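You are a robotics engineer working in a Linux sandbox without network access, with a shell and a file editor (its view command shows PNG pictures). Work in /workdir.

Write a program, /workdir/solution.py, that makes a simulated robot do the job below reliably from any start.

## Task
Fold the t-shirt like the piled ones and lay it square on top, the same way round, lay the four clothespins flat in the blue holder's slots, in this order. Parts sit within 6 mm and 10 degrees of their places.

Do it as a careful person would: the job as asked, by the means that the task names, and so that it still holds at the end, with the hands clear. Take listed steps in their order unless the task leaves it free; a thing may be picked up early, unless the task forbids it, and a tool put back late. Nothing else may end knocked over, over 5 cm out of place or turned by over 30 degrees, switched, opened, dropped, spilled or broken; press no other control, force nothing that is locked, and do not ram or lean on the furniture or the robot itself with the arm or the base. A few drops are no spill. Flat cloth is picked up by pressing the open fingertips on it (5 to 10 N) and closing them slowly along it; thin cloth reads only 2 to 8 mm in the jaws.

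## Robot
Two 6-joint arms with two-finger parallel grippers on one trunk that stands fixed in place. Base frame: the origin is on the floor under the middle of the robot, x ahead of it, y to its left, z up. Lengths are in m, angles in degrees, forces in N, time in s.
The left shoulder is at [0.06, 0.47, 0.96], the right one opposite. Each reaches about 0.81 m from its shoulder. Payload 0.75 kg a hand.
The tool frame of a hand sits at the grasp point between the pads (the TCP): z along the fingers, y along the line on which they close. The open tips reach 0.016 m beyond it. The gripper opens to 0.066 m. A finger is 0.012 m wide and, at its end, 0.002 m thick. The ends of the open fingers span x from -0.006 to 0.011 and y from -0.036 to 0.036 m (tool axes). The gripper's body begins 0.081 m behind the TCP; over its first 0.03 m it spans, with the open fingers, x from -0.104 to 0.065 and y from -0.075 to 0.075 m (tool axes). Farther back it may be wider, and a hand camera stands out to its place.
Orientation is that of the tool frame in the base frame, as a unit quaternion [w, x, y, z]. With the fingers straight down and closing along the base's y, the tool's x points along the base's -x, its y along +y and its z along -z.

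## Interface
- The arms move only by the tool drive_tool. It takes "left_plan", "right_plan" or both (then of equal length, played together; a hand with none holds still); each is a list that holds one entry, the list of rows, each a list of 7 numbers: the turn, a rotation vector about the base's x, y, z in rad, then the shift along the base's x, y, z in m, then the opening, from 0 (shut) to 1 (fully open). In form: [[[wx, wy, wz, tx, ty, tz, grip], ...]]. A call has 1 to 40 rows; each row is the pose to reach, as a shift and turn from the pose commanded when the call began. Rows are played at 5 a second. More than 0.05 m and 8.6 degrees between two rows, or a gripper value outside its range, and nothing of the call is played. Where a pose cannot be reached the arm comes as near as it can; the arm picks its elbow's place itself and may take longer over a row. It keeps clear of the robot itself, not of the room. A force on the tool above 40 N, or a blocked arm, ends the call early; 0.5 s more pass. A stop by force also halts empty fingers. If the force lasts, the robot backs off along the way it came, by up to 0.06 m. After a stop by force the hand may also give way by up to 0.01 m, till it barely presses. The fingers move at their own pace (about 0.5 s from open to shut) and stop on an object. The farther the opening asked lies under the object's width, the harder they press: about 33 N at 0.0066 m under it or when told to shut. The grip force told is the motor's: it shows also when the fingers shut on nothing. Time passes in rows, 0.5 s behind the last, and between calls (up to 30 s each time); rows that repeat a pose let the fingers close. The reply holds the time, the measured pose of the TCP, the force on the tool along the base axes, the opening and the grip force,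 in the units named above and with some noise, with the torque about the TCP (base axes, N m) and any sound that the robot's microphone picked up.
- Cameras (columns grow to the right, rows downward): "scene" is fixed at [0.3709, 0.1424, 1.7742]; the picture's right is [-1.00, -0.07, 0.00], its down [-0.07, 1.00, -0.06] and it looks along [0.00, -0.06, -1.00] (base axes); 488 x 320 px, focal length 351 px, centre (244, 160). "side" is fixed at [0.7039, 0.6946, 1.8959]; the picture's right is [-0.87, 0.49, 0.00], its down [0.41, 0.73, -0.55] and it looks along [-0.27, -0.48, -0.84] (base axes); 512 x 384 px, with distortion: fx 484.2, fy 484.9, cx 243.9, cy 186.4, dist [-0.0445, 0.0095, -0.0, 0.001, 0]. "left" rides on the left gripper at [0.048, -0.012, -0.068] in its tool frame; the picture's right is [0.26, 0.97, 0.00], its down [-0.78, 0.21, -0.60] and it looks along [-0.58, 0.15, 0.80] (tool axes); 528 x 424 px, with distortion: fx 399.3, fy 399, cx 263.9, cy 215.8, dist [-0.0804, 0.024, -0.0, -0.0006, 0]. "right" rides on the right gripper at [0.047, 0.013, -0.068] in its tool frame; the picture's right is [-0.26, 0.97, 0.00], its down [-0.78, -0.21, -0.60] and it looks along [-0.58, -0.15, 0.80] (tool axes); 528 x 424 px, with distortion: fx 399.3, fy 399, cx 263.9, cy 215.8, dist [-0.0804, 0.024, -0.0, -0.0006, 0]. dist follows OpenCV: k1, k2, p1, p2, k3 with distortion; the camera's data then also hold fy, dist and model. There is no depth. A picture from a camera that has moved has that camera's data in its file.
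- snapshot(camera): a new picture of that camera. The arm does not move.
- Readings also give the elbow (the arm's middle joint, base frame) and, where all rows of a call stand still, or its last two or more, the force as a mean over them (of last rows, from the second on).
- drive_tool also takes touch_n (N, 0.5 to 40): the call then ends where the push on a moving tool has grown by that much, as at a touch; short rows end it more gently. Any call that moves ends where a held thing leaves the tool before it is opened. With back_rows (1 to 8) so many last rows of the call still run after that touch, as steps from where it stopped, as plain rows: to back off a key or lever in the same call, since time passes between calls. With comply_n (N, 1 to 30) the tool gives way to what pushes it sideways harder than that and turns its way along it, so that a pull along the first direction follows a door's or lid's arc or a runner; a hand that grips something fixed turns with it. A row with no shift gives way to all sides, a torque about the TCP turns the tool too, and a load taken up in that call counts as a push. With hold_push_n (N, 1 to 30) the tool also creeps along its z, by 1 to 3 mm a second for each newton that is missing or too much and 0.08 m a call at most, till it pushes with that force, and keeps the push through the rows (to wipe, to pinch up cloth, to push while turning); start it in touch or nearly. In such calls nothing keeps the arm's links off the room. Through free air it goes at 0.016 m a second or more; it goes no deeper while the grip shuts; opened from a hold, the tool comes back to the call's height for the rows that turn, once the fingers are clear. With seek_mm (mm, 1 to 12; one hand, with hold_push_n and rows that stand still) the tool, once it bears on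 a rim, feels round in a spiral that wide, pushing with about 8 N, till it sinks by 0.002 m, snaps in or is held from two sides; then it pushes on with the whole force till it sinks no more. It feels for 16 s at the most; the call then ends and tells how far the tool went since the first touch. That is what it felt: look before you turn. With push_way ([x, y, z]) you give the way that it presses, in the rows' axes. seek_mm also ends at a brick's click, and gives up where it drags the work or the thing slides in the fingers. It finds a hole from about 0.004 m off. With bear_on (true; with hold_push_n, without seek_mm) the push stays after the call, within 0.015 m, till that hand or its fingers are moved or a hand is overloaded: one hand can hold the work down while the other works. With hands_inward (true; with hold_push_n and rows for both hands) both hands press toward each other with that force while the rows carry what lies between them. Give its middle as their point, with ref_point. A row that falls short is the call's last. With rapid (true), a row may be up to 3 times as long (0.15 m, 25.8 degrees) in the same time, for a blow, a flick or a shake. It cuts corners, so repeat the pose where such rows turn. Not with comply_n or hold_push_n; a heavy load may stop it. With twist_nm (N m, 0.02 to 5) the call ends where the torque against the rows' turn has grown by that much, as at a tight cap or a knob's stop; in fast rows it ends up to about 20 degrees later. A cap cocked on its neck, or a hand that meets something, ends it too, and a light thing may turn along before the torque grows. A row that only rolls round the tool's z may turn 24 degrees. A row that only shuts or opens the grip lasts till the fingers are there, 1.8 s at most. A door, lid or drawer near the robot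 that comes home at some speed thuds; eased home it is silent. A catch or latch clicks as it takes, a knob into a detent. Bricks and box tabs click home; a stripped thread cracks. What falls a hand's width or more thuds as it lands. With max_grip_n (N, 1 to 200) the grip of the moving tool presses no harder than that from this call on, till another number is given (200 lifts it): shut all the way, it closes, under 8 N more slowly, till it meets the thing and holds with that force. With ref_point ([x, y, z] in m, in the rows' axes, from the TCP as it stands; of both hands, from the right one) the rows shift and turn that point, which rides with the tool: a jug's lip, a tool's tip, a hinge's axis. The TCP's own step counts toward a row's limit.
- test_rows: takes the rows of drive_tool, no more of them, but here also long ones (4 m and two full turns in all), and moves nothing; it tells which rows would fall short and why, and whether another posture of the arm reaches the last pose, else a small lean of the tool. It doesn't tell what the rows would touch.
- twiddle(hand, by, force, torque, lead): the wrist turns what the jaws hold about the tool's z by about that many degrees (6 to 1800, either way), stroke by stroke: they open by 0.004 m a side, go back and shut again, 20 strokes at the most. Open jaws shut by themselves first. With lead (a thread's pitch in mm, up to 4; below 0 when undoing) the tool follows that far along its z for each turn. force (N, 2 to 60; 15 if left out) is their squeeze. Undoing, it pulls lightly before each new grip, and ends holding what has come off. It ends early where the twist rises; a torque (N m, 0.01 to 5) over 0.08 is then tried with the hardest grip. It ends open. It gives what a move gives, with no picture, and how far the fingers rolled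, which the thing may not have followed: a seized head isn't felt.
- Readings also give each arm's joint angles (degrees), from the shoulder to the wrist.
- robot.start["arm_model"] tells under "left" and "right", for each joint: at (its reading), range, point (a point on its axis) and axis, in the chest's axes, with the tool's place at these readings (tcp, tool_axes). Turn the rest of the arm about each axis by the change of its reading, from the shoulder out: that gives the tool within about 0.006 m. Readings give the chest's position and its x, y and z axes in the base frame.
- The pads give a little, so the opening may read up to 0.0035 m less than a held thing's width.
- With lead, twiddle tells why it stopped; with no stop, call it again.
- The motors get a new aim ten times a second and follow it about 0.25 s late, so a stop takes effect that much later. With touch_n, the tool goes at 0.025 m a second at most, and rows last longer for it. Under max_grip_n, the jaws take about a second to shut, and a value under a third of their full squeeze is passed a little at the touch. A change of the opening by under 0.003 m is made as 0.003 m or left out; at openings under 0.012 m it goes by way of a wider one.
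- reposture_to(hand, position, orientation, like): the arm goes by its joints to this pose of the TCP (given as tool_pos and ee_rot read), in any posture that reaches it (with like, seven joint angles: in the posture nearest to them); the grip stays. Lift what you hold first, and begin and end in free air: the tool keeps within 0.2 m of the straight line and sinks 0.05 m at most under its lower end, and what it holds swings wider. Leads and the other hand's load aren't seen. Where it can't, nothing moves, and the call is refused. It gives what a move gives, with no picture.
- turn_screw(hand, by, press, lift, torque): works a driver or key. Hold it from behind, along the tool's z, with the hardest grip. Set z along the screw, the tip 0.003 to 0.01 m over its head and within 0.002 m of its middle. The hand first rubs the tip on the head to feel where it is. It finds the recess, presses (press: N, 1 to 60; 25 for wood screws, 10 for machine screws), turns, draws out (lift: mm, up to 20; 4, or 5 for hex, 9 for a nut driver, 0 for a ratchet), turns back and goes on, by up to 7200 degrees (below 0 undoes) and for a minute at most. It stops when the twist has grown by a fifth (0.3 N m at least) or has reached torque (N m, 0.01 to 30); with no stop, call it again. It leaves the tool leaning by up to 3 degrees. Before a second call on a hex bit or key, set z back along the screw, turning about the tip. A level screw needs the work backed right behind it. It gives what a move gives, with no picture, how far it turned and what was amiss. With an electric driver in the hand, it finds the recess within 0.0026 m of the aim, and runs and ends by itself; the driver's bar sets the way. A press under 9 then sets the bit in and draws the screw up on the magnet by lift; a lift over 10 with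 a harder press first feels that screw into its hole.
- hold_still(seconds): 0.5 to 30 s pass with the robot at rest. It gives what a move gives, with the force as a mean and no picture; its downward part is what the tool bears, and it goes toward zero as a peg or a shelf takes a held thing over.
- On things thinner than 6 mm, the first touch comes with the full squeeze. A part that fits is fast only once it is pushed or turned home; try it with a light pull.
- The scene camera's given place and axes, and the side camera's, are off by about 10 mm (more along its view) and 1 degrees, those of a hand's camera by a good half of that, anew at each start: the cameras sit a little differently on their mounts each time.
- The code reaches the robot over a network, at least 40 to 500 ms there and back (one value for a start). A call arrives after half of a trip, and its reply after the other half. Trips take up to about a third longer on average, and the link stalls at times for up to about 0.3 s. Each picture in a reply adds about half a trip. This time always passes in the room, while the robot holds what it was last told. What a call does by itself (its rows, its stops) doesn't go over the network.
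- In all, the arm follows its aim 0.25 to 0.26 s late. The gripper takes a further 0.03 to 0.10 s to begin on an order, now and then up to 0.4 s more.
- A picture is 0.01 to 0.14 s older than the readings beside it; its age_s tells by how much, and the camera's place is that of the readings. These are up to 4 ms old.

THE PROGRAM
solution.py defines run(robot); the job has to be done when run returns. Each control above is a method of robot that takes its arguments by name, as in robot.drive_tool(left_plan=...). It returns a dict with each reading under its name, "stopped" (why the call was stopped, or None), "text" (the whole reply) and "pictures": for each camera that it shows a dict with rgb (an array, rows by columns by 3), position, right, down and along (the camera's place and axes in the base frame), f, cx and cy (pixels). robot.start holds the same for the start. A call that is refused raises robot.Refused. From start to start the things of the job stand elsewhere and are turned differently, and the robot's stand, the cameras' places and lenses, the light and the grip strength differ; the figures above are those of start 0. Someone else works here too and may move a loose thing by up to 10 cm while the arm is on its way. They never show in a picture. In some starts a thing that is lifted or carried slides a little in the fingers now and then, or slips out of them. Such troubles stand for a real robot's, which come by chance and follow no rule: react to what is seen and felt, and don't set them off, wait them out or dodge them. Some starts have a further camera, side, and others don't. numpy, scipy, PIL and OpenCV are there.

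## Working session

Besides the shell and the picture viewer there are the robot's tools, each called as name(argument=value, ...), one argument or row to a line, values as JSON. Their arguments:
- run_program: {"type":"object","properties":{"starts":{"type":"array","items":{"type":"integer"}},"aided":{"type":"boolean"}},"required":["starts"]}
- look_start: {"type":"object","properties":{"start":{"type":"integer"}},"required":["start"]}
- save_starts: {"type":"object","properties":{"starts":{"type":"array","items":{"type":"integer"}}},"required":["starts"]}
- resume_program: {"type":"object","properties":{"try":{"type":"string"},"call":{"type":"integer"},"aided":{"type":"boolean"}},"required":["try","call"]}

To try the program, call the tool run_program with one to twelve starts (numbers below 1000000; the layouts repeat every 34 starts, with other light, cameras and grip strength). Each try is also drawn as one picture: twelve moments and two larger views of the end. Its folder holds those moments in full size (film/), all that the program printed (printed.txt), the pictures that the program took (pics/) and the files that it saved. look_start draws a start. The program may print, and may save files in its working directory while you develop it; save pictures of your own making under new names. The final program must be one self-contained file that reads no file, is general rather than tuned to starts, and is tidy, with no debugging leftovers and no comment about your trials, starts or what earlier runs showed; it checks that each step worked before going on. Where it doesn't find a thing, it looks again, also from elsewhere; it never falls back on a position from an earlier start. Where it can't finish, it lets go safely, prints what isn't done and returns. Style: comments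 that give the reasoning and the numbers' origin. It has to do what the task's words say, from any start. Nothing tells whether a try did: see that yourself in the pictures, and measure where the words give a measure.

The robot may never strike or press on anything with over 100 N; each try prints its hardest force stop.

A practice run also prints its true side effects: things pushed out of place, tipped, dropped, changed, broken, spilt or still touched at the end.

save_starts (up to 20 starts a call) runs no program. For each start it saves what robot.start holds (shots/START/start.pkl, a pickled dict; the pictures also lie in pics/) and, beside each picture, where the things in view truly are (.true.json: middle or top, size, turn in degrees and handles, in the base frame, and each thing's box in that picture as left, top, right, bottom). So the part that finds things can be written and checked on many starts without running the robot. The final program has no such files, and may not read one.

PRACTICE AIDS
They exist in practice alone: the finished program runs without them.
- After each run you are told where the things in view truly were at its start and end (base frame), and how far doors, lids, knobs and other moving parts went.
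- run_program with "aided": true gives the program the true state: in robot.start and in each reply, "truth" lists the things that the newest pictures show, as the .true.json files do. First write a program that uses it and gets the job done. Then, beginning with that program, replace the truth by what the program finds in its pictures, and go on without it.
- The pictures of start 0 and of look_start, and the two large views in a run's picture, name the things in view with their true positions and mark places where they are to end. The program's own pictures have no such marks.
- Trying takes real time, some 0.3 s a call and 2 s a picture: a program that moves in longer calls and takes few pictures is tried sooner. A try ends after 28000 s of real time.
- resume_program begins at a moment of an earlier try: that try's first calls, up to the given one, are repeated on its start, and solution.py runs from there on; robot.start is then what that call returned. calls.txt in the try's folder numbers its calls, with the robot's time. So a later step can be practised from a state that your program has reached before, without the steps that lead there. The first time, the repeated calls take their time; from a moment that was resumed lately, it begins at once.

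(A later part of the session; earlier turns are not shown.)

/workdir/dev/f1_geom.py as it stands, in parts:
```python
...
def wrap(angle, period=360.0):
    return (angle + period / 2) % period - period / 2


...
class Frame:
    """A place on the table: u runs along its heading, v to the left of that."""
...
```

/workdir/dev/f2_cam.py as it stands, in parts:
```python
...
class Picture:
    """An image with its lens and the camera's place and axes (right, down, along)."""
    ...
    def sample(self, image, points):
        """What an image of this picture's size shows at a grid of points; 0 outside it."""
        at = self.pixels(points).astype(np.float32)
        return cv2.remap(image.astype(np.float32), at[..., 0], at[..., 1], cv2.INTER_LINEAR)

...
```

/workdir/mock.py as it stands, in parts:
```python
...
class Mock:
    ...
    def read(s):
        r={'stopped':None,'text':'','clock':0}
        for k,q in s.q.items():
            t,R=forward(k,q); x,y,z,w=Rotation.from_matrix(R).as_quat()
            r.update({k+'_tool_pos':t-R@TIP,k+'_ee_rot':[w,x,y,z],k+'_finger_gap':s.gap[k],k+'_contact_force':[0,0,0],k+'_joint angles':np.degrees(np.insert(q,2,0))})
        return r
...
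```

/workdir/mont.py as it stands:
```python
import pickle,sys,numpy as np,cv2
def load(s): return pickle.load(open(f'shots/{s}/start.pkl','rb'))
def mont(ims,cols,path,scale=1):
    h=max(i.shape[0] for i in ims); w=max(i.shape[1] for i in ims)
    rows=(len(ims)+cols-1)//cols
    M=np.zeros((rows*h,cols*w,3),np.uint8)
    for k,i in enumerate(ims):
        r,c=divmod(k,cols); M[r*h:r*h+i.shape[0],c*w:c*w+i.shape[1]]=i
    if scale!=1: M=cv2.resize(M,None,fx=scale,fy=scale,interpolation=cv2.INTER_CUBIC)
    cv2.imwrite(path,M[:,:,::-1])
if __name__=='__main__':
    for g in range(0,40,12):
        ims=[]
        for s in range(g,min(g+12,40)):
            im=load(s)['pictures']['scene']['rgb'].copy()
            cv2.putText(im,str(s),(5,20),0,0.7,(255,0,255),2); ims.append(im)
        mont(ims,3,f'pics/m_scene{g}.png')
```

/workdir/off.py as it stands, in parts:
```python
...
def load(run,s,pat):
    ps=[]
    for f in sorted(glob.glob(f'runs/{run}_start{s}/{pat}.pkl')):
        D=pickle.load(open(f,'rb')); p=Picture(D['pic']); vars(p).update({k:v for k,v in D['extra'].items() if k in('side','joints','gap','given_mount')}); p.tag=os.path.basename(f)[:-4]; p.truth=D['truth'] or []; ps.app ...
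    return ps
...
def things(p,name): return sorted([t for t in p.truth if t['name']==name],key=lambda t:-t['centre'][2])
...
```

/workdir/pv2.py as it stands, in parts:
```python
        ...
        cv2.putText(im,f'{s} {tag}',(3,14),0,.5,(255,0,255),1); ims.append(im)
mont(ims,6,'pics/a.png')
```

run_program(
  starts=[12,2,7,5,14,20,8,22,17,3,19,30],
  aided=true,
)

```text
start 12: the program ran to its end; ended at 625 s after 296 calls; force stops 0; side effects: none; picture: runs/048_start12/film.png
truly, at the start (base frame, m): orange t-shirt middle [0.534, 0.217, 0.742], its own corners (two of the hem, then the upper outer ends) [[0.306, 0.047, 0.742], [0.3, 0.379, 0.742], [0.645, 0.471, 0.743], [0.653, -0.033, 0.743]], the middle of its top edge [0.737, 0.221, 0.742], 100% lying open; blue holder middle [0.361, -0.315, 0.746], turned -164.0 degrees; clothespin middle [0.279, -0.071, 0.748], turned 82.0 degrees; clothespin middle [0.326, -0.051, 0.748], turned -90.0 degrees; clothespin middle [0.407, -0.035, 0.748], turned 102.0 degrees; clothespin middle [0.358, -0.17, 0.748], turned -82.0 degrees; folded orange t-shirt middle [0.627, -0.218, 0.771], turned -80.0 degrees; folded orange t-shirt middle [0.638, -0.206, 0.75], turned -82.0 degrees
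truly, at the end (base frame, m): orange t-shirt middle [0.608, -0.225, 0.794], its own corners (two of the hem, then the upper outer ends) [[0.711, -0.21, 0.792], [0.711, -0.25, 0.791], [0.627, -0.169, 0.795], [0.621, -0.283, 0.799]], the middle of its top edge [0.696, -0.215, 0.791], 26% lying open; blue holder middle [0.361, -0.315, 0.746], turned -164.0 degrees; clothespin middle [0.279, -0.071, 0.748], turned 82.0 degrees; clothespin middle [0.326, -0.051, 0.748], turned -90.0 degrees; clothespin middle [0.319, -0.154, 0.748], turned 89.0 degrees; clothespin middle [0.358, -0.17, 0.748], turned -82.0 degrees; mustard pot middle [0.347, 0.579, 0.757], turned 90.0 degrees; breakfast tray middle [0.547, 0.783, 0.751], turned -90.0 degrees

start 2: the program ran to its end; ended at 602 s after 340 calls; force stops 0; side effects: none; picture: runs/048_start2/film.png
truly, at the start (base frame, m): orange t-shirt middle [0.568, 0.251, 0.742], its own corners (two of the hem, then the upper outer ends) [[0.337, 0.084, 0.742], [0.337, 0.417, 0.742], [0.683, 0.503, 0.743], [0.683, -0.002, 0.743]], the middle of its top edge [0.771, 0.251, 0.742], 100% lying open; blue holder middle [0.438, -0.229, 0.746], turned 90.0 degrees; clothespin middle [0.355, -0.104, 0.748], turned 86.0 degrees; clothespin middle [0.433, 0.002, 0.748], turned 1.0 degrees; clothespin middle [0.422, -0.072, 0.748], turned 112.0 degrees; clothespin middle [0.49, -0.103, 0.748], turned -110.0 degrees; folded orange t-shirt middle [0.66, -0.131, 0.771], turned -93.0 degrees; folded orange t-shirt middle [0.67, -0.131, 0.75], turned -95.0 degrees
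truly, at the end (base frame, m): orange t-shirt middle [0.654, -0.134, 0.794], its own corners (two of the hem, then the upper outer ends) [[0.761, -0.105, 0.8], [0.747, -0.191, 0.798], [0.672, -0.071, 0.799], [0.644, -0.201, 0.795]], the middle of its top edge [0.749, -0.136, 0.793], 27% lying open; blue holder middle [0.438, -0.229, 0.746], turned 90.0 degrees; clothespin middle [0.355, -0.104, 0.748], turned 86.0 degrees; clothespin middle [0.349, -0.016, 0.748], turned 1.0 degrees; clothespin middle [0.404, -0.088, 0.748], turned 89.0 degrees; clothespin middle [0.557, -0.262, 0.748], turned -180.0 degrees

start 7: the program ran to its end; ended at 651 s after 339 calls; force stops 0; side effects: none; picture: runs/048_start7/film.png
truly, at the start (base frame, m): orange t-shirt middle [0.591, 0.224, 0.742], its own corners (two of the hem, then the upper outer ends) [[0.344, 0.081, 0.742], [0.377, 0.413, 0.742], [0.73, 0.464, 0.743], [0.681, -0.038, 0.743]], the middle of its top edge [0.793, 0.205, 0.742], 100% lying open; blue holder middle [0.397, -0.291, 0.746], turned -90.0 degrees; clothespin middle [0.339, -0.139, 0.748], turned -91.0 degrees; clothespin middle [0.411, -0.025, 0.748], turned -121.0 degrees; clothespin middle [0.502, -0.282, 0.748], turned -96.0 degrees; clothespin middle [0.492, -0.131, 0.748], turned -128.0 degrees; folded orange t-shirt middle [0.732, -0.201, 0.771], turned -84.0 degrees
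truly, at the end (base frame, m): orange t-shirt middle [0.71, -0.201, 0.796], its own corners (two of the hem, then the upper outer ends) [[0.799, -0.128, 0.797], [0.81, -0.235, 0.8], [0.711, -0.146, 0.802], [0.718, -0.249, 0.791]], the middle of its top edge [0.8, -0.182, 0.79], 25% lying open; blue holder middle [0.397, -0.291, 0.746], turned -90.0 degrees; clothespin middle [0.339, -0.139, 0.748], turned -91.0 degrees; clothespin middle [0.411, -0.025, 0.748], turned -121.0 degrees; clothespin middle [0.493, -0.339, 0.748], turned -90.0 degrees; clothespin middle [0.385, -0.162, 0.748], turned -88.0 degrees; mustard pot middle [0.397, 0.579, 0.757], turned 90.0 degrees; pepper pot middle [0.357, 0.634, 0.768], turned 90.0 degrees; salt pot middle [0.432, 0.634, 0.768], turned 90.0 degrees; egg spoon middle [0.395, 0.685, 0.748], turned -88.0 degrees; egg spoon middle [0.395, 0.734, 0.748], turned -92.0 degrees; egg cup middle [0.359, 0.797, 0.758], turned 90.0 degrees; egg cup middle [0.431, 0.797, 0.758], turned 90.0 degrees

start 5: the program ran to its end; ended at 752 s after 350 calls; force stops 1, the hardest at 40 N; side effects: none; picture: runs/048_start5/film.png
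truly, at the start (base frame, m): orange t-shirt middle [0.527, 0.249, 0.742], its own corners (two of the hem, then the upper outer ends) [[0.328, 0.045, 0.742], [0.27, 0.373, 0.742], [0.596, 0.518, 0.743], [0.684, 0.02, 0.743]], the middle of its top edge [0.727, 0.284, 0.742], 100% lying open; blue holder middle [0.29, -0.233, 0.746], turned -84.0 degrees; clothespin middle [0.252, -0.077, 0.748], turned 89.0 degrees; clothespin middle [0.294, -0.081, 0.748], turned -91.0 degrees; clothespin middle [0.455, -0.009, 0.748], turned 78.0 degrees; clothespin middle [0.369, 0.004, 0.748], turned -123.0 degrees; folded orange t-shirt middle [0.587, -0.187, 0.771], turned -95.0 degrees; folded orange t-shirt middle [0.597, -0.189, 0.75], turned -98.0 degrees
truly, at the end (base frame, m): orange t-shirt middle [0.569, -0.179, 0.793], its own corners (two of the hem, then the upper outer ends) [[0.67, -0.154, 0.791], [0.669, -0.231, 0.795], [0.595, -0.133, 0.794], [0.572, -0.217, 0.793]], the middle of its top edge [0.665, -0.198, 0.795], 27% lying open; blue holder middle [0.29, -0.233, 0.746], turned -84.0 degrees; clothespin middle [0.252, -0.077, 0.748], turned 89.0 degrees; clothespin middle [0.294, -0.081, 0.748], turned -91.0 degrees; clothespin middle [0.27, -0.007, 0.748], turned 0.0 degrees; clothespin middle [0.332, -0.062, 0.748], turned -90.0 degrees; mustard pot middle [0.297, 0.629, 0.757], turned 90.0 degrees; salt pot middle [0.332, 0.684, 0.768], turned 90.0 degrees; pepper pot middle [0.257, 0.684, 0.768], turned 90.0 degrees; egg spoon middle [0.295, 0.735, 0.748], turned -88.0 degrees; egg spoon middle [0.295, 0.784, 0.748], turned -92.0 degrees

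start 14: the program ran to its end; ended at 604 s after 344 calls; force stops 0; side effects: none; picture: runs/048_start14/film.png
truly, at the start (base frame, m): orange t-shirt middle [0.564, 0.273, 0.742], its own corners (two of the hem, then the upper outer ends) [[0.327, 0.114, 0.742], [0.338, 0.447, 0.742], [0.687, 0.522, 0.743], [0.671, 0.017, 0.743]], the middle of its top edge [0.767, 0.267, 0.742], 100% lying open; blue holder middle [0.413, -0.245, 0.746], turned -123.0 degrees; clothespin middle [0.351, -0.078, 0.748], turned 95.0 degrees; clothespin middle [0.399, -0.089, 0.748], turned -82.0 degrees; clothespin middle [0.445, -0.081, 0.748], turned 91.0 degrees; clothespin middle [0.537, 0.023, 0.748], turned -107.0 degrees; folded orange t-shirt middle [0.653, -0.185, 0.771], turned -95.0 degrees
truly, at the end (base frame, m): orange t-shirt middle [0.639, -0.176, 0.795], its own corners (two of the hem, then the upper outer ends) [[0.747, -0.136, 0.802], [0.735, -0.231, 0.796], [0.655, -0.118, 0.799], [0.629, -0.226, 0.804]], the middle of its top edge [0.732, -0.185, 0.792], 27% lying open; blue holder middle [0.413, -0.245, 0.746], turned -123.0 degrees; clothespin middle [0.351, -0.078, 0.748], turned 95.0 degrees; clothespin middle [0.495, -0.316, 0.748], turned -180.0 degrees; clothespin middle [0.342, -0.184, 0.748], turned 90.0 degrees; clothespin middle [0.331, -0.005, 0.748], turned 0.0 degrees; mustard pot middle [0.397, 0.629, 0.757], turned 90.0 degrees; pepper pot middle [0.357, 0.684, 0.768], turned 90.0 degrees; salt pot middle [0.432, 0.684, 0.768], turned 90.0 degrees

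start 20: the program ran to its end; ended at 575 s after 299 calls; force stops 0; side effects: none; picture: runs/048_start20/film.png
truly, at the start (base frame, m): orange t-shirt middle [0.504, 0.249, 0.742], its own corners (two of the hem, then the upper outer ends) [[0.267, 0.091, 0.742], [0.278, 0.423, 0.742], [0.627, 0.497, 0.743], [0.61, -0.007, 0.743]], the middle of its top edge [0.707, 0.242, 0.742], 100% lying open; blue holder middle [0.377, -0.292, 0.746], turned 170.0 degrees; clothespin middle [0.29, -0.132, 0.748], turned 73.0 degrees; clothespin middle [0.353, -0.052, 0.748], turned -90.0 degrees; clothespin middle [0.44, -0.036, 0.748], turned -56.0 degrees; clothespin middle [0.533, -0.085, 0.748], turned 155.0 degrees; folded orange t-shirt middle [0.587, -0.249, 0.771], turned -89.0 degrees; folded orange t-shirt middle [0.597, -0.245, 0.75], turned -91.0 degrees
truly, at the end (base frame, m): orange t-shirt middle [0.58, -0.247, 0.793], its own corners (two of the hem, then the upper outer ends) [[0.693, -0.207, 0.798], [0.685, -0.292, 0.798], [0.578, -0.208, 0.795], [0.573, -0.283, 0.789]], the middle of its top edge [0.682, -0.248, 0.799], 28% lying open; blue holder middle [0.377, -0.292, 0.746], turned 170.0 degrees; clothespin middle [0.29, -0.132, 0.748], turned 73.0 degrees; clothespin middle [0.353, -0.052, 0.748], turned -90.0 degrees; clothespin middle [0.289, -0.203, 0.748], turned -176.0 degrees; clothespin middle [0.272, -0.028, 0.748], turned 180.0 degrees; mustard pot middle [0.347, 0.579, 0.757], turned 90.0 degrees; pepper pot middle [0.307, 0.634, 0.768], turned 90.0 degrees; salt pot middle [0.382, 0.634, 0.768], turned 90.0 degrees; egg spoon middle [0.344, 0.686, 0.748], turned -88.0 degrees; egg spoon middle [0.344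, 0.734, 0.748], turned -92.0 degrees; egg cup middle [0.309, 0.797, 0.758], turned 90.0 degrees; egg cup middle [0.381, 0.797, 0.758], turned 90.0 degrees; breakfast tray middle [0.547, 0.784, 0.751], turned -90.0 degrees

start 8: the program ran to its end; ended at 604 s after 301 calls; force stops 0; side effects: none; picture: runs/048_start8/film.png
truly, at the start (base frame, m): orange t-shirt middle [0.529, 0.226, 0.742], its own corners (two of the hem, then the upper outer ends) [[0.289, 0.071, 0.742], [0.306, 0.404, 0.742], [0.656, 0.472, 0.743], [0.631, -0.032, 0.743]], the middle of its top edge [0.732, 0.216, 0.742], 100% lying open; blue holder middle [0.374, -0.328, 0.746], turned 3.0 degrees; clothespin middle [0.285, -0.097, 0.748], turned -122.0 degrees; clothespin middle [0.346, -0.082, 0.748], turned -99.0 degrees; clothespin middle [0.37, -0.189, 0.748], turned 106.0 degrees; clothespin middle [0.428, -0.154, 0.748], turned -96.0 degrees; folded orange t-shirt middle [0.666, -0.239, 0.771], turned -80.0 degrees; folded orange t-shirt middle [0.677, -0.228, 0.75], turned -83.0 degrees
truly, at the end (base frame, m): orange t-shirt middle [0.658, -0.236, 0.792], its own corners (two of the hem, then the upper outer ends) [[0.756, -0.196, 0.79], [0.766, -0.256, 0.799], [0.655, -0.184, 0.795], [0.672, -0.279, 0.791]], the middle of its top edge [0.754, -0.22, 0.787], 28% lying open; blue holder middle [0.374, -0.328, 0.746], turned 3.0 degrees; clothespin middle [0.285, -0.097, 0.748], turned -122.0 degrees; clothespin middle [0.346, -0.082, 0.748], turned -99.0 degrees; clothespin middle [0.37, -0.189, 0.748], turned 106.0 degrees; clothespin middle [0.318, -0.189, 0.748], turned -90.0 degrees; mustard pot middle [0.347, 0.579, 0.757], turned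 90.0 degrees; pepper pot middle [0.307, 0.634, 0.768], turned 90.0 degrees; salt pot middle [0.382, 0.634, 0.768], turned 90.0 degrees; egg spoon middle [0.344, 0.686, 0.748], turned -88.0 degrees; egg spoon middle [0.344, 0.734, 0.748], turned -92.0 degrees; breakfast tray middle [0.547, 0.784, 0.751], turned -90.0 degrees

start 22: the program ran to its end; ended at 668 s after 390 calls; force stops 0; side effects: none; picture: runs/048_start22/film.png
truly, at the start (base frame, m): orange t-shirt middle [0.628, 0.284, 0.742], its own corners (two of the hem, then the upper outer ends) [[0.398, 0.116, 0.742], [0.395, 0.449, 0.742], [0.741, 0.537, 0.743], [0.745, 0.033, 0.743]], the middle of its top edge [0.831, 0.285, 0.742], 100% lying open; blue holder middle [0.412, -0.26, 0.746], turned -82.0 degrees; clothespin middle [0.439, -0.009, 0.748], turned -18.0 degrees; clothespin middle [0.336, -0.019, 0.748], turned 60.0 degrees; clothespin middle [0.432, -0.123, 0.748], turned 104.0 degrees; clothespin middle [0.486, -0.112, 0.748], turned -107.0 degrees; folded orange t-shirt middle [0.644, -0.201, 0.771], turned -88.0 degrees; folded orange t-shirt middle [0.654, -0.196, 0.75], turned -91.0 degrees
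truly, at the end (base frame, m): orange t-shirt middle [0.633, -0.193, 0.793], its own corners (two of the hem, then the upper outer ends) [[0.745, -0.16, 0.793], [0.73, -0.237, 0.791], [0.632, -0.141, 0.796], [0.647, -0.236, 0.787]], the middle of its top edge [0.736, -0.196, 0.788], 29% lying open; blue holder middle [0.412, -0.26, 0.746], turned -82.0 degrees; clothespin middle [0.38, -0.038, 0.748], turned 91.0 degrees; clothespin middle [0.336, -0.019, 0.748], turned 60.0 degrees; clothespin middle [0.405, -0.129, 0.748], turned 90.0 degrees; clothespin middle [0.361, -0.134, 0.748], turned -89.0 degrees; mustard pot middle [0.397, 0.629, 0.757], turned 90.0 degrees; pepper pot middle [0.357, 0.684, 0.768], turned 90.0 degrees; salt pot middle [0.432, 0.684, 0.768], turned 90.0 degrees; egg spoon middle [0.395, 0.735, 0.748], turned -88.0 degrees; egg spoon middle [0.395, 0.784, 0.748], turned -92.0 degrees

start 17: the program ran to its end; ended at 584 s after 276 calls; force stops 0; side effects: none; picture: runs/048_start17/film.png
truly, at the start (base frame, m): orange t-shirt middle [0.495, 0.208, 0.742], its own corners (two of the hem, then the upper outer ends) [[0.277, 0.025, 0.742], [0.251, 0.357, 0.742], [0.59, 0.469, 0.743], [0.629, -0.034, 0.743]], the middle of its top edge [0.697, 0.224, 0.742], 100% lying open; blue holder middle [0.289, -0.309, 0.746], turned -82.0 degrees; clothespin middle [0.324, -0.051, 0.748], turned 109.0 degrees; clothespin middle [0.254, -0.03, 0.748], turned -71.0 degrees; clothespin middle [0.256, -0.148, 0.748], turned 64.0 degrees; clothespin middle [0.391, -0.198, 0.748], turned -75.0 degrees; folded orange t-shirt middle [0.63, -0.215, 0.771], turned -70.0 degrees; folded orange t-shirt middle [0.639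, -0.206, 0.75], turned -72.0 degrees
truly, at the end (base frame, m): orange t-shirt middle [0.613, -0.218, 0.793], its own corners (two of the hem, then the upper outer ends) [[0.71, -0.163, 0.792], [0.716, -0.264, 0.793], [0.605, -0.154, 0.796], [0.633, -0.264, 0.791]], the middle of its top edge [0.71, -0.188, 0.796], 26% lying open; blue holder middle [0.289, -0.309, 0.746], turned -82.0 degrees; clothespin middle [0.324, -0.051, 0.748], turned 109.0 degrees; clothespin middle [0.254, -0.03, 0.748], turned -71.0 degrees; clothespin middle [0.256, -0.148, 0.748], turned 64.0 degrees; clothespin middle [0.391, -0.198, 0.748], turned -75.0 degrees; mustard pot middle [0.297, 0.579, 0.757], turned 90.0 degrees; breakfast tray middle [0.497, 0.783, 0.751], turned -90.0 degrees

start 3: the program ran to its end; ended at 591 s after 299 calls; force stops 0; side effects: none; picture: runs/048_start3/film.png
truly, at the start (base frame, m): orange t-shirt middle [0.529, 0.22, 0.742], its own corners (two of the hem, then the upper outer ends) [[0.301, 0.049, 0.742], [0.294, 0.382, 0.742], [0.639, 0.475, 0.743], [0.649, -0.03, 0.743]], the middle of its top edge [0.732, 0.224, 0.742], 100% lying open; blue holder middle [0.382, -0.278, 0.746], turned -179.0 degrees; clothespin middle [0.299, -0.152, 0.748], turned 86.0 degrees; clothespin middle [0.26, -0.214, 0.748], turned 98.0 degrees; clothespin middle [0.332, -0.046, 0.748], turned -66.0 degrees; clothespin middle [0.418, -0.129, 0.748], turned 59.0 degrees; folded orange t-shirt middle [0.617, -0.207, 0.771], turned -73.0 degrees; folded orange t-shirt middle [0.627, -0.196, 0.75], turned -76.0 degrees
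truly, at the end (base frame, m): orange t-shirt middle [0.619, -0.207, 0.794], its own corners (two of the hem, then the upper outer ends) [[0.703, -0.147, 0.791], [0.721, -0.202, 0.79], [0.614, -0.142, 0.795], [0.638, -0.257, 0.792]], the middle of its top edge [0.715, -0.176, 0.789], 25% lying open; blue holder middle [0.382, -0.278, 0.746], turned -179.0 degrees; clothespin middle [0.299, -0.152, 0.748], turned 86.0 degrees; clothespin middle [0.26, -0.214, 0.748], turned 98.0 degrees; clothespin middle [0.332, -0.046, 0.748], turned -66.0 degrees; clothespin middle [0.358, -0.143, 0.748], turned 89.0 degrees; mustard pot middle [0.347, 0.579, 0.757], turned 90.0 degrees; pepper pot middle [0.307, 0.634, 0.768], turned 90.0 degrees; salt pot middle [0.382, 0.634, 0.768], turned 90.0 degrees; egg spoon middle [0.345, 0.685, 0.748], turned -88.0 degrees; egg spoon middle [0.345, 0.734, 0.748], turned -92.0 degrees

start 19: the program ran to its end; ended at 583 s after 341 calls; force stops 0; side effects: none; picture: runs/048_start19/film.png
truly, at the start (base frame, m): orange t-shirt middle [0.6, 0.253, 0.742], its own corners (two of the hem, then the upper outer ends) [[0.363, 0.094, 0.742], [0.374, 0.427, 0.742], [0.723, 0.501, 0.743], [0.707, -0.003, 0.743]], the middle of its top edge [0.803, 0.246, 0.742], 100% lying open; blue holder middle [0.422, -0.239, 0.746], turned 174.0 degrees; clothespin middle [0.353, -0.036, 0.748], turned 86.0 degrees; clothespin middle [0.393, -0.117, 0.748], turned -94.0 degrees; clothespin middle [0.451, -0.062, 0.748], turned 96.0 degrees; clothespin middle [0.524, 0.023, 0.748], turned -106.0 degrees; folded orange t-shirt middle [0.689, -0.172, 0.771], turned -67.0 degrees
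truly, at the end (base frame, m): orange t-shirt middle [0.677, -0.178, 0.792], its own corners (two of the hem, then the upper outer ends) [[0.757, -0.087, 0.797], [0.787, -0.173, 0.799], [0.654, -0.118, 0.795], [0.705, -0.219, 0.791]], the middle of its top edge [0.765, -0.132, 0.788], 28% lying open; blue holder middle [0.422, -0.239, 0.746], turned 174.0 degrees; clothespin middle [0.353, -0.036, 0.748], turned 86.0 degrees; clothespin middle [0.393, -0.117, 0.748], turned -94.0 degrees; clothespin middle [0.437, -0.122, 0.748], turned 90.0 degrees; clothespin middle [0.462, 0.008, 0.748], turned -1.0 degrees

start 30: the program ran to its end; ended at 538 s after 326 calls; force stops 0; side effects: none; picture: runs/048_start30/film.png
truly, at the start (base frame, m): orange t-shirt middle [0.497, 0.295, 0.742], its own corners (two of the hem, then the upper outer ends) [[0.271, 0.121, 0.742], [0.26, 0.454, 0.742], [0.603, 0.552, 0.743], [0.621, 0.047, 0.743]], the middle of its top edge [0.7, 0.303, 0.742], 100% lying open; blue holder middle [0.283, -0.248, 0.746], turned 13.0 degrees; clothespin middle [0.373, -0.021, 0.748], turned 61.0 degrees; clothespin middle [0.281, -0.11, 0.748], turned -83.0 degrees; clothespin middle [0.265, -0.026, 0.748], turned 180.0 degrees; clothespin middle [0.377, -0.097, 0.748], turned 11.0 degrees; folded orange t-shirt middle [0.59, -0.137, 0.771], turned -105.0 degrees; folded orange t-shirt middle [0.599, -0.137, 0.75], turned -108.0 degrees
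truly, at the end (base frame, m): orange t-shirt middle [0.583, -0.134, 0.794], its own corners (two of the hem, then the upper outer ends) [[0.682, -0.157, 0.796], [0.639, -0.224, 0.791], [0.605, -0.084, 0.8], [0.567, -0.175, 0.791]], the middle of its top edge [0.674, -0.167, 0.792], 27% lying open; blue holder middle [0.283, -0.248, 0.746], turned 13.0 degrees; clothespin middle [0.338, -0.042, 0.748], turned 90.0 degrees; clothespin middle [0.281, -0.11, 0.748], turned -83.0 degrees; clothespin middle [0.265, -0.026, 0.748], turned 180.0 degrees; clothespin middle [0.423, -0.264, 0.748], turned -1.0 degrees
```

```bash
cd /workdir; S="12 2 7 5 14 20 8 22 17 3 19 30"; python3 ev.py 048 E0 $S; python3 ev.py 048 F0 $S; for s in $S; do echo "$s $(grep -h ' length' runs/048_start$s/log.txt | tr '\n' ' ') $(grep TRIAL runs/048_start$s/log.txt | cut -d' ' -f2-8 | tr '\n' '|') $(grep -h '^taut' runs/048_start$s/log.txt | sed 's/.*tip=\(\[[^]]*\]\).*/\1/' | tr '\n' ' ')"; done; grep -h -i "force\|stopped" runs/048_start5/log.txt | head -3
cat > pv3.py <<'E'
exec(open('off.py').read())
run=sys.argv[1]; ims=[]; res,H,W=.0008,.15,.125
for s in sys.argv[3:]:
    D=pickle.load(open(f'runs/{run}_start{s}/{sys.argv[2]}.pkl','rb')); p=Picture(D['pic']); p.truth=D['truth'] or []
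    pl=things(p,'folded orange t-shirt')
    if not pl: continue
    F=Frame(*pl[0]['centre'][:2],wrap(pl[0]['yaw']+90)); u=np.arange(H,-H,-res); v=np.arange(W,-W,-res); px=lambda q:(int((W-q[1])/res),int((H-q[0])/res))
    im=p.sample(p.rgb,F(u[:,None,None],v[:,None],.055)).clip(0,255).astype(np.uint8)
    cv2.rectangle(im,px((.1145,.0945)),px((-.1145,-.0945)),(0,255,255),1)
    for k in np.arange(-.1,.11,.02): cv2.circle(im,px((k,0)),1,(255,255,255),-1)
    cv2.putText(im,f'{s}',(3,14),0,.5,(255,0,255),1); ims.append(im)
mont(ims,4,'pics/a.png')
E
python3 pv3.py 048 F0 $S
```

```text
    12 near L(-102  101) R(-117  -85) far L( 101   71) R(  63 -101) neck(  62   -4) hem   78 | seen far  104 left  104 right  -98 | top  74 len 214
     2 near L( -96   91) R(-100  -84) far L( 113   86) R( 106  -84) neck(  87    6) hem   93 | seen far  115 left   98 right  -92 | top  85 len 213
     7 near L(-101   80) R( -85 -106) far L( 100   80) R(  90  -91) neck(  69    3) hem   74 | seen far  102 left   88 right -108 | top  86 len 195
     5 near L(-121  100) R(-131  -89) far L(  87   78) R(  57 -105) neck(  59  -15) hem   64 | seen far   91 left  102 right -108 | top  80 len 217
    14 near L(-112   84) R( -97  -90) far L( 107   73) R(  96  -89) neck(  72   -1) hem   82 | seen far  108 left   91 right  -96 | top  79 len 213
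    20 near L( -98   84) R( -97 -104) far L( 106   88) R( 111  -75) neck(  95  -10) hem  102 | seen far  120 left   89 right -107 | top  80 len 217
     8 near L(-100   92) R(-101  -99) far L( 106   85) R( 108  -87) neck(  90    4) hem   96 | seen far  115 left   94 right -105 | top  77 len 215
    22 near L( -95   97) R( -94  -93) far L( 109   86) R( 106  -86) neck(  95   -4) hem   98 | seen far  114 left  103 right -111 | top  77 len 209
    17 near L(-104   96) R(-111  -81) far L( 103   74) R(  83  -92) neck(  86   -9) hem   78 | seen far  112 left   96 right  -98 | top  77 len 219
     3 near L( -81   82) R( -81  -94) far L( 111   82) R( 107  -92) neck( 105   -1) hem  103 | seen far  131 left   94 right  -99 | top  87 len 211
    19 near L(-108   88) R(-101 -100) far L( 101   89) R( 108  -88) neck(  86    2) hem   93 | seen far  115 left   95 right -102 | top  73 len 220
    30 near L( -88  102) R( -94  -89) far L( 121   64) R(  95  -94) neck(  90   -7) hem   83 | seen far  121 left  106 right  -94 | top  77 len 213
  mean near L(-101   91) R(-101  -93) far L( 105   80) R(  94  -90) neck(  83   -3) hem   87 | seen far  112 left   97 right -101 | top  79
    sd near L(  10    7) R(  13    8) far L(   8    8) R(  17    7) neck(  14    6) hem   12 | seen far   10 left    6 right    6 | top   4
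    12 near L( -96  100) R(-109  -86) far L( 103   72) R(  69 -101) neck(  71   -2) hem   83 | seen far  108 left  102 right  -97 | top  75 len 211
     2 near L( -88   95) R( -93  -79) far L( 118   89) R( 113  -84) neck(  94    7) hem   99 | seen far  126 left   99 right  -95 | top  80 len 216
     7 near L( -99   76) R( -79 -105) far L( 104   80) R(  89  -98) neck(  76    2) hem   80 | seen far  117 left   89 right -113 | top  86 len 206
     5 near L(-116   96) R(-128  -90) far L(  86   79) R(  62 -108) neck(  63  -14) hem   67 | seen far   89 left  102 right -109 | top  80 len 211
    14 near L(-105   83) R( -93  -90) far L( 110   73) R( 100  -98) neck(  79   -5) hem   88 | seen far  115 left   93 right -100 | top  78 len 214
    20 near L( -94   81) R( -95 -105) far L( 106   89) R( 118  -77) neck(  96  -14) hem  103 | seen far  125 left   91 right -110 | top  77 len 219
     8 near L( -96   91) R(-100  -98) far L( 109   82) R( 107  -92) neck(  91   -1) hem   97 | seen far  121 left   96 right -105 | top  76 len 219
    22 near L( -85   94) R( -93  -92) far L( 108   88) R( 109  -90) neck(  98  -10) hem   99 | seen far  116 left  102 right -112 | top  78 len 205
    17 near L( -99   93) R(-107  -82) far L( 104   72) R(  85  -92) neck(  86  -12) hem   79 | seen far  115 left   94 right -100 | top  80 len 218
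     3 near L( -79   78) R( -80  -95) far L( 111   80) R( 108  -94) neck( 106   -4) hem  104 | seen far  135 left   91 right -103 | top  87 len 214
    19 near L( -99   85) R( -97 -103) far L( 102   89) R( 113  -93) neck(  92   -3) hem   99 | seen far  125 left   92 right -107 | top  74 len 223
    30 near L( -85  104) R( -87  -85) far L( 126   66) R( 100  -97) neck(  95   -2) hem   89 | seen far  125 left  109 right  -96 | top  77 len 211
  mean near L( -95   90) R( -97  -93) far L( 107   80) R(  98  -94) neck(  87   -5) hem   91 | seen far  118 left   97 right -104 | top  79
    sd near L(  10    8) R(  13    8) far L(   9    8) R(  17    8) neck(  12    6) hem   11 | seen far   11 left    6 right    6 | top   4
12    length 219  laid -124 97 -129 -89 -49 1|taut -104 98 -115 -90 -30 0|wiped -103 101 -117 -87 -24 2| [26.4 67.3 77.4] [ 30.7 -74.   75.5] 
2    length 220  laid -117 86 -110 -90 -35 -1|taut -96 89 -98 -87 -17 -1|wiped -97 90 -99 -87 -9 1| [27.8 71.8 75.2] [ 30.5 -78.7  76.5] 
7    length 219  laid -116 81 -96 -105 -42 -6|taut -99 76 -80 -108 -24 -9|wiped -100 77 -82 -108 -19 -8| [27.5 68.7 80.3] [ 32.3 -78.5  78.5] 
5    length 224    length 218  laid -140 94 -127 -94 -56 2|taut -113 98 -120 -91 -35 3|wiped -114 99 -120 -90 -30 3| [21.2 63.5 79.2] [ 22.2 -72.3  75.7] 
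14    length 215  laid -134 82 -110 -95 -48 -6|taut -109 81 -95 -92 -24 -5|wiped -111 82 -96 -92 -18 -5| [27.2 68.  75.1] [ 31.8 -77.5  75.3] 
20    length 219  laid -126 82 -119 -107 -46 -10|taut -101 82 -99 -106 -19 -11|wiped -102 82 -99 -106 -12 -10| [33.5 68.9 76.1] [ 35.9 -76.1  75.4] 
8    length 220  laid -128 91 -129 -99 -48 -4|taut -97 92 -100 -100 -16 -4|wiped -99 91 -100 -99 -9 -3| [34.4 69.8 80.1] [ 38.9 -77.6  74.9] 
22    length 222  laid -133 91 -121 -98 -50 -4|taut -98 92 -95 -94 -18 -5|wiped -100 94 -97 -95 -12 -5| [36.  68.4 79.5] [ 40.7 -76.8  74.6] 
17    length 222  laid -140 90 -130 -89 -56 -1|taut -98 90 -93 -90 -12 -3|wiped -98 90 -94 -89 -7 -4| [45.3 69.7 80.7] [ 47.  -75.8  72.2] 
3    length 217  laid -139 81 -131 -97 -57 -5|taut -100 75 -85 -104 -15 -8|wiped -101 74 -85 -104 -8 -7| [38.1 68.2 81.9] [ 41.9 -77.1  72.7] 
19    length 217  laid -143 89 -132 -101 -57 -2|taut -106 81 -89 -109 -14 -7|wiped -107 80 -88 -109 -5 -5| [36.9 70.4 75.4] [ 37.9 -76.1  72. ] 
30    length 221  laid -132 91 -128 -100 -54 -5|taut -89 97 -90 -93 -13 -1|wiped -88 98 -92 -92 -6 0| [41.  72.7 75.1] [ 42.5 -75.9  76.5] 
```

View /workdir/pics/a.png

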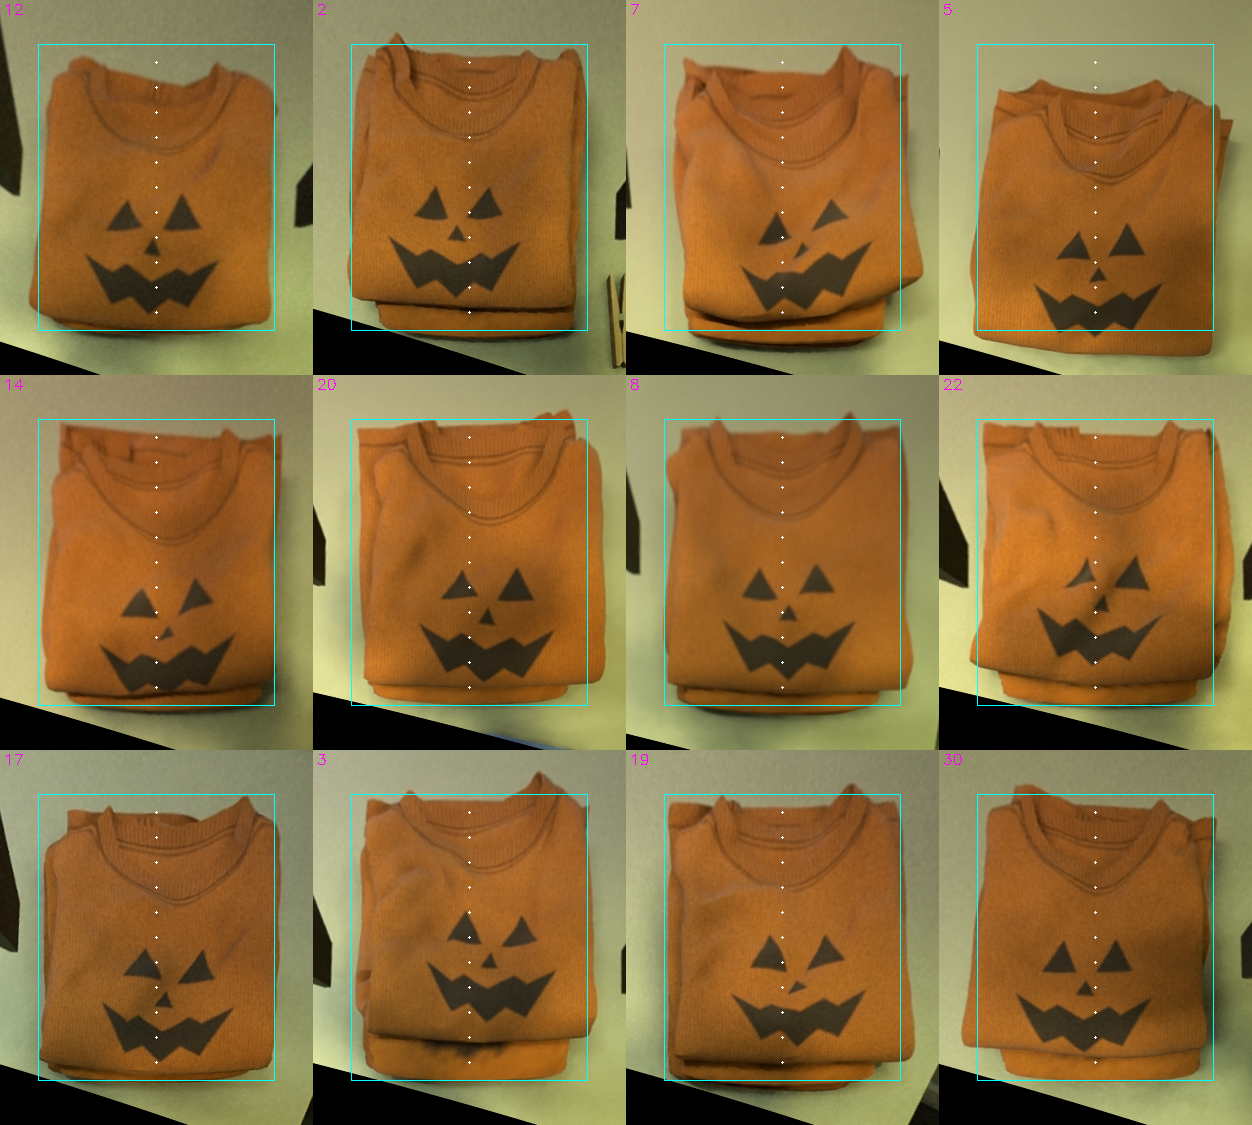

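```bash
cd /workdir && head -3 runs/048_start5/calls.txt; grep -n -i "stop\|force" runs/048_start5/calls.txt runs/046_start3007/calls.txt runs/046_start3011/calls.txt | cut -c1-220 | head -20; sed -n '/== Y/,$p' runs/048_start5/log.txt | cut -c1-200 | head -40
```

```text
1 3.6 s drive_tool
2 7.2 s drive_tool
3 7.7 s snapshot
== Y
  pic Y0 left
  fit (5.8, -1.3, -2.5) [449. 188.] 0.33 [0.367 0.195] 160.6
   length 224
pinch True t=565.1 l tip=[66.2 -1.4 10.1] z=[ 0.05 -0.61 -0.79] q=[  15.   35.  112.   67.   36. -142.] F=[-4.4  0.5  8.8] gap=0.0043 
pinch True t=565.1 r tip=[63.8  7.4 13.4] z=[ 0.42  0.47 -0.78] q=[ 61.  58.  61. -17.  25.  13.] F=[-2.2 -0.2  6. ] gap=0.0086 
   SHORT right 0.022 [ 0.32 -0.49  1.02]  []
  pic Y1 left
  fit (-19.2, 4.7, -3.0) [233. 191.] 0.6 [0.486 0.153] 160.1
  pic Y2 left
  fit (2.0, -4.5, -5.2) [449. 185.] 0.29 [0.392 0.192] 154.9
   length 218
pinch True t=608.5 l tip=[70.  -2.4 12.2] z=[-0.01 -0.62 -0.79] q=[  16.   40.   99.   58.   42. -134.] F=[-4.   2.2  9.1] gap=0.0083 
pinch True t=608.5 r tip=[61.5  6.2 13. ] z=[ 0.46  0.43 -0.78] q=[ 60.  60.  56. -20.  29.  19.] F=[-4.1 -3.1  7.3] gap=0.0079 
   SHORT right 0.022 [0.451 0.09  1.   ]  []
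TRIAL laid -140 94 -127 -94 -56 2 55 [(2.6, 1.7, -0.1)]
>> laid [(-15, 40, 80), (5, -47, 100), (-31, 51, 52), (-44, -34, 52), (-12, -8, 67)] 0.21 115
laid t=644.3 l tip=[-1.4 63.7 77.6] z=[ 0.01 -0.59 -0.81] q=[ 43.  61.  41.  32.  52. -58.] F=[-6.6  5.3  0.8] gap=0.0076 
laid t=644.3 r tip=[  3.5 -71.4  75.4] z=[ 0.02  0.58 -0.82] q=[ 19.  35.  91.  47.  50. -92.] F=[-4.4  0.2  0.8] gap=0.0076 
TRIAL taut -113 98 -120 -91 -35 3 58 [(8.7, 1.1, 0.9)]
>> taut [(9, 40, 81), (23, -48, 100), (-7, 51, 53), (-24, -34, 52), (9, -9, 68)] 0.21 116
taut t=646.9 l tip=[21.2 63.5 79.2] z=[ 0.09 -0.62 -0.78] q=[ 42.  62.  40.  31.  48. -59.] F=[-3.8  0.9 -0.1] gap=0.0076 
taut t=646.9 r tip=[ 22.2 -72.3  75.7] z=[ 0.03  0.57 -0.82] q=[ 18.  37.  87.  46.  51. -91.] F=[-5.1 -0.7  0.9] gap=0.0076 
   SHORT left 0.024 [ 0.592 -0.056  0.893]  []
TRIAL wiped -114 99 -120 -90 -30 3 53 [(8.7, 1.1, 0.9)]
>> wiped [(73, 31, 51), (72, -46, 59), (-6, 50, 55), (-25, -34, 52), (64, -17, 53)] 0.27 81
wiped t=652.4 l tip=[ 86.7  69.3 129.4] z=[ 0.35 -0.64 -0.68] q=[ 41.  60.  37.  23.  37. -52.] F=[ 0.4 -0.2 -3.1] gap=0.0245 
wiped t=652.4 r tip=[ 84.8 -76.3 136.5] z=[ 0.03  0.57 -0.82] q=[ 15.  43.  62.  39.  67. -79.] F=[ 0.7  0.1 -2.6] gap=0.0245 
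   SHORT left 0.029 [0.32 0.49 1.02]  []
  pic Y3 right
   out 17
== E
  pic E0 right
>> E [(65, 28, 51), (63, -48, 58), (-14, 49, 55), (-34, -35, 52), (59, -15, 55)] 0.27 80
  centre (-38.2, 2.0) pile (-82.8, 63.2, 2.6) believed (-8.7, -1.0, -0.9) lower [(10.0, 0.5, -3.0)]
  pic E1 right
== B
  pic B0 right
  pic B1 right
  fit (-12.7, -1.7, -2.8) [221. 183.] 0.74 [ 0.487 -0.119] -6.8
```

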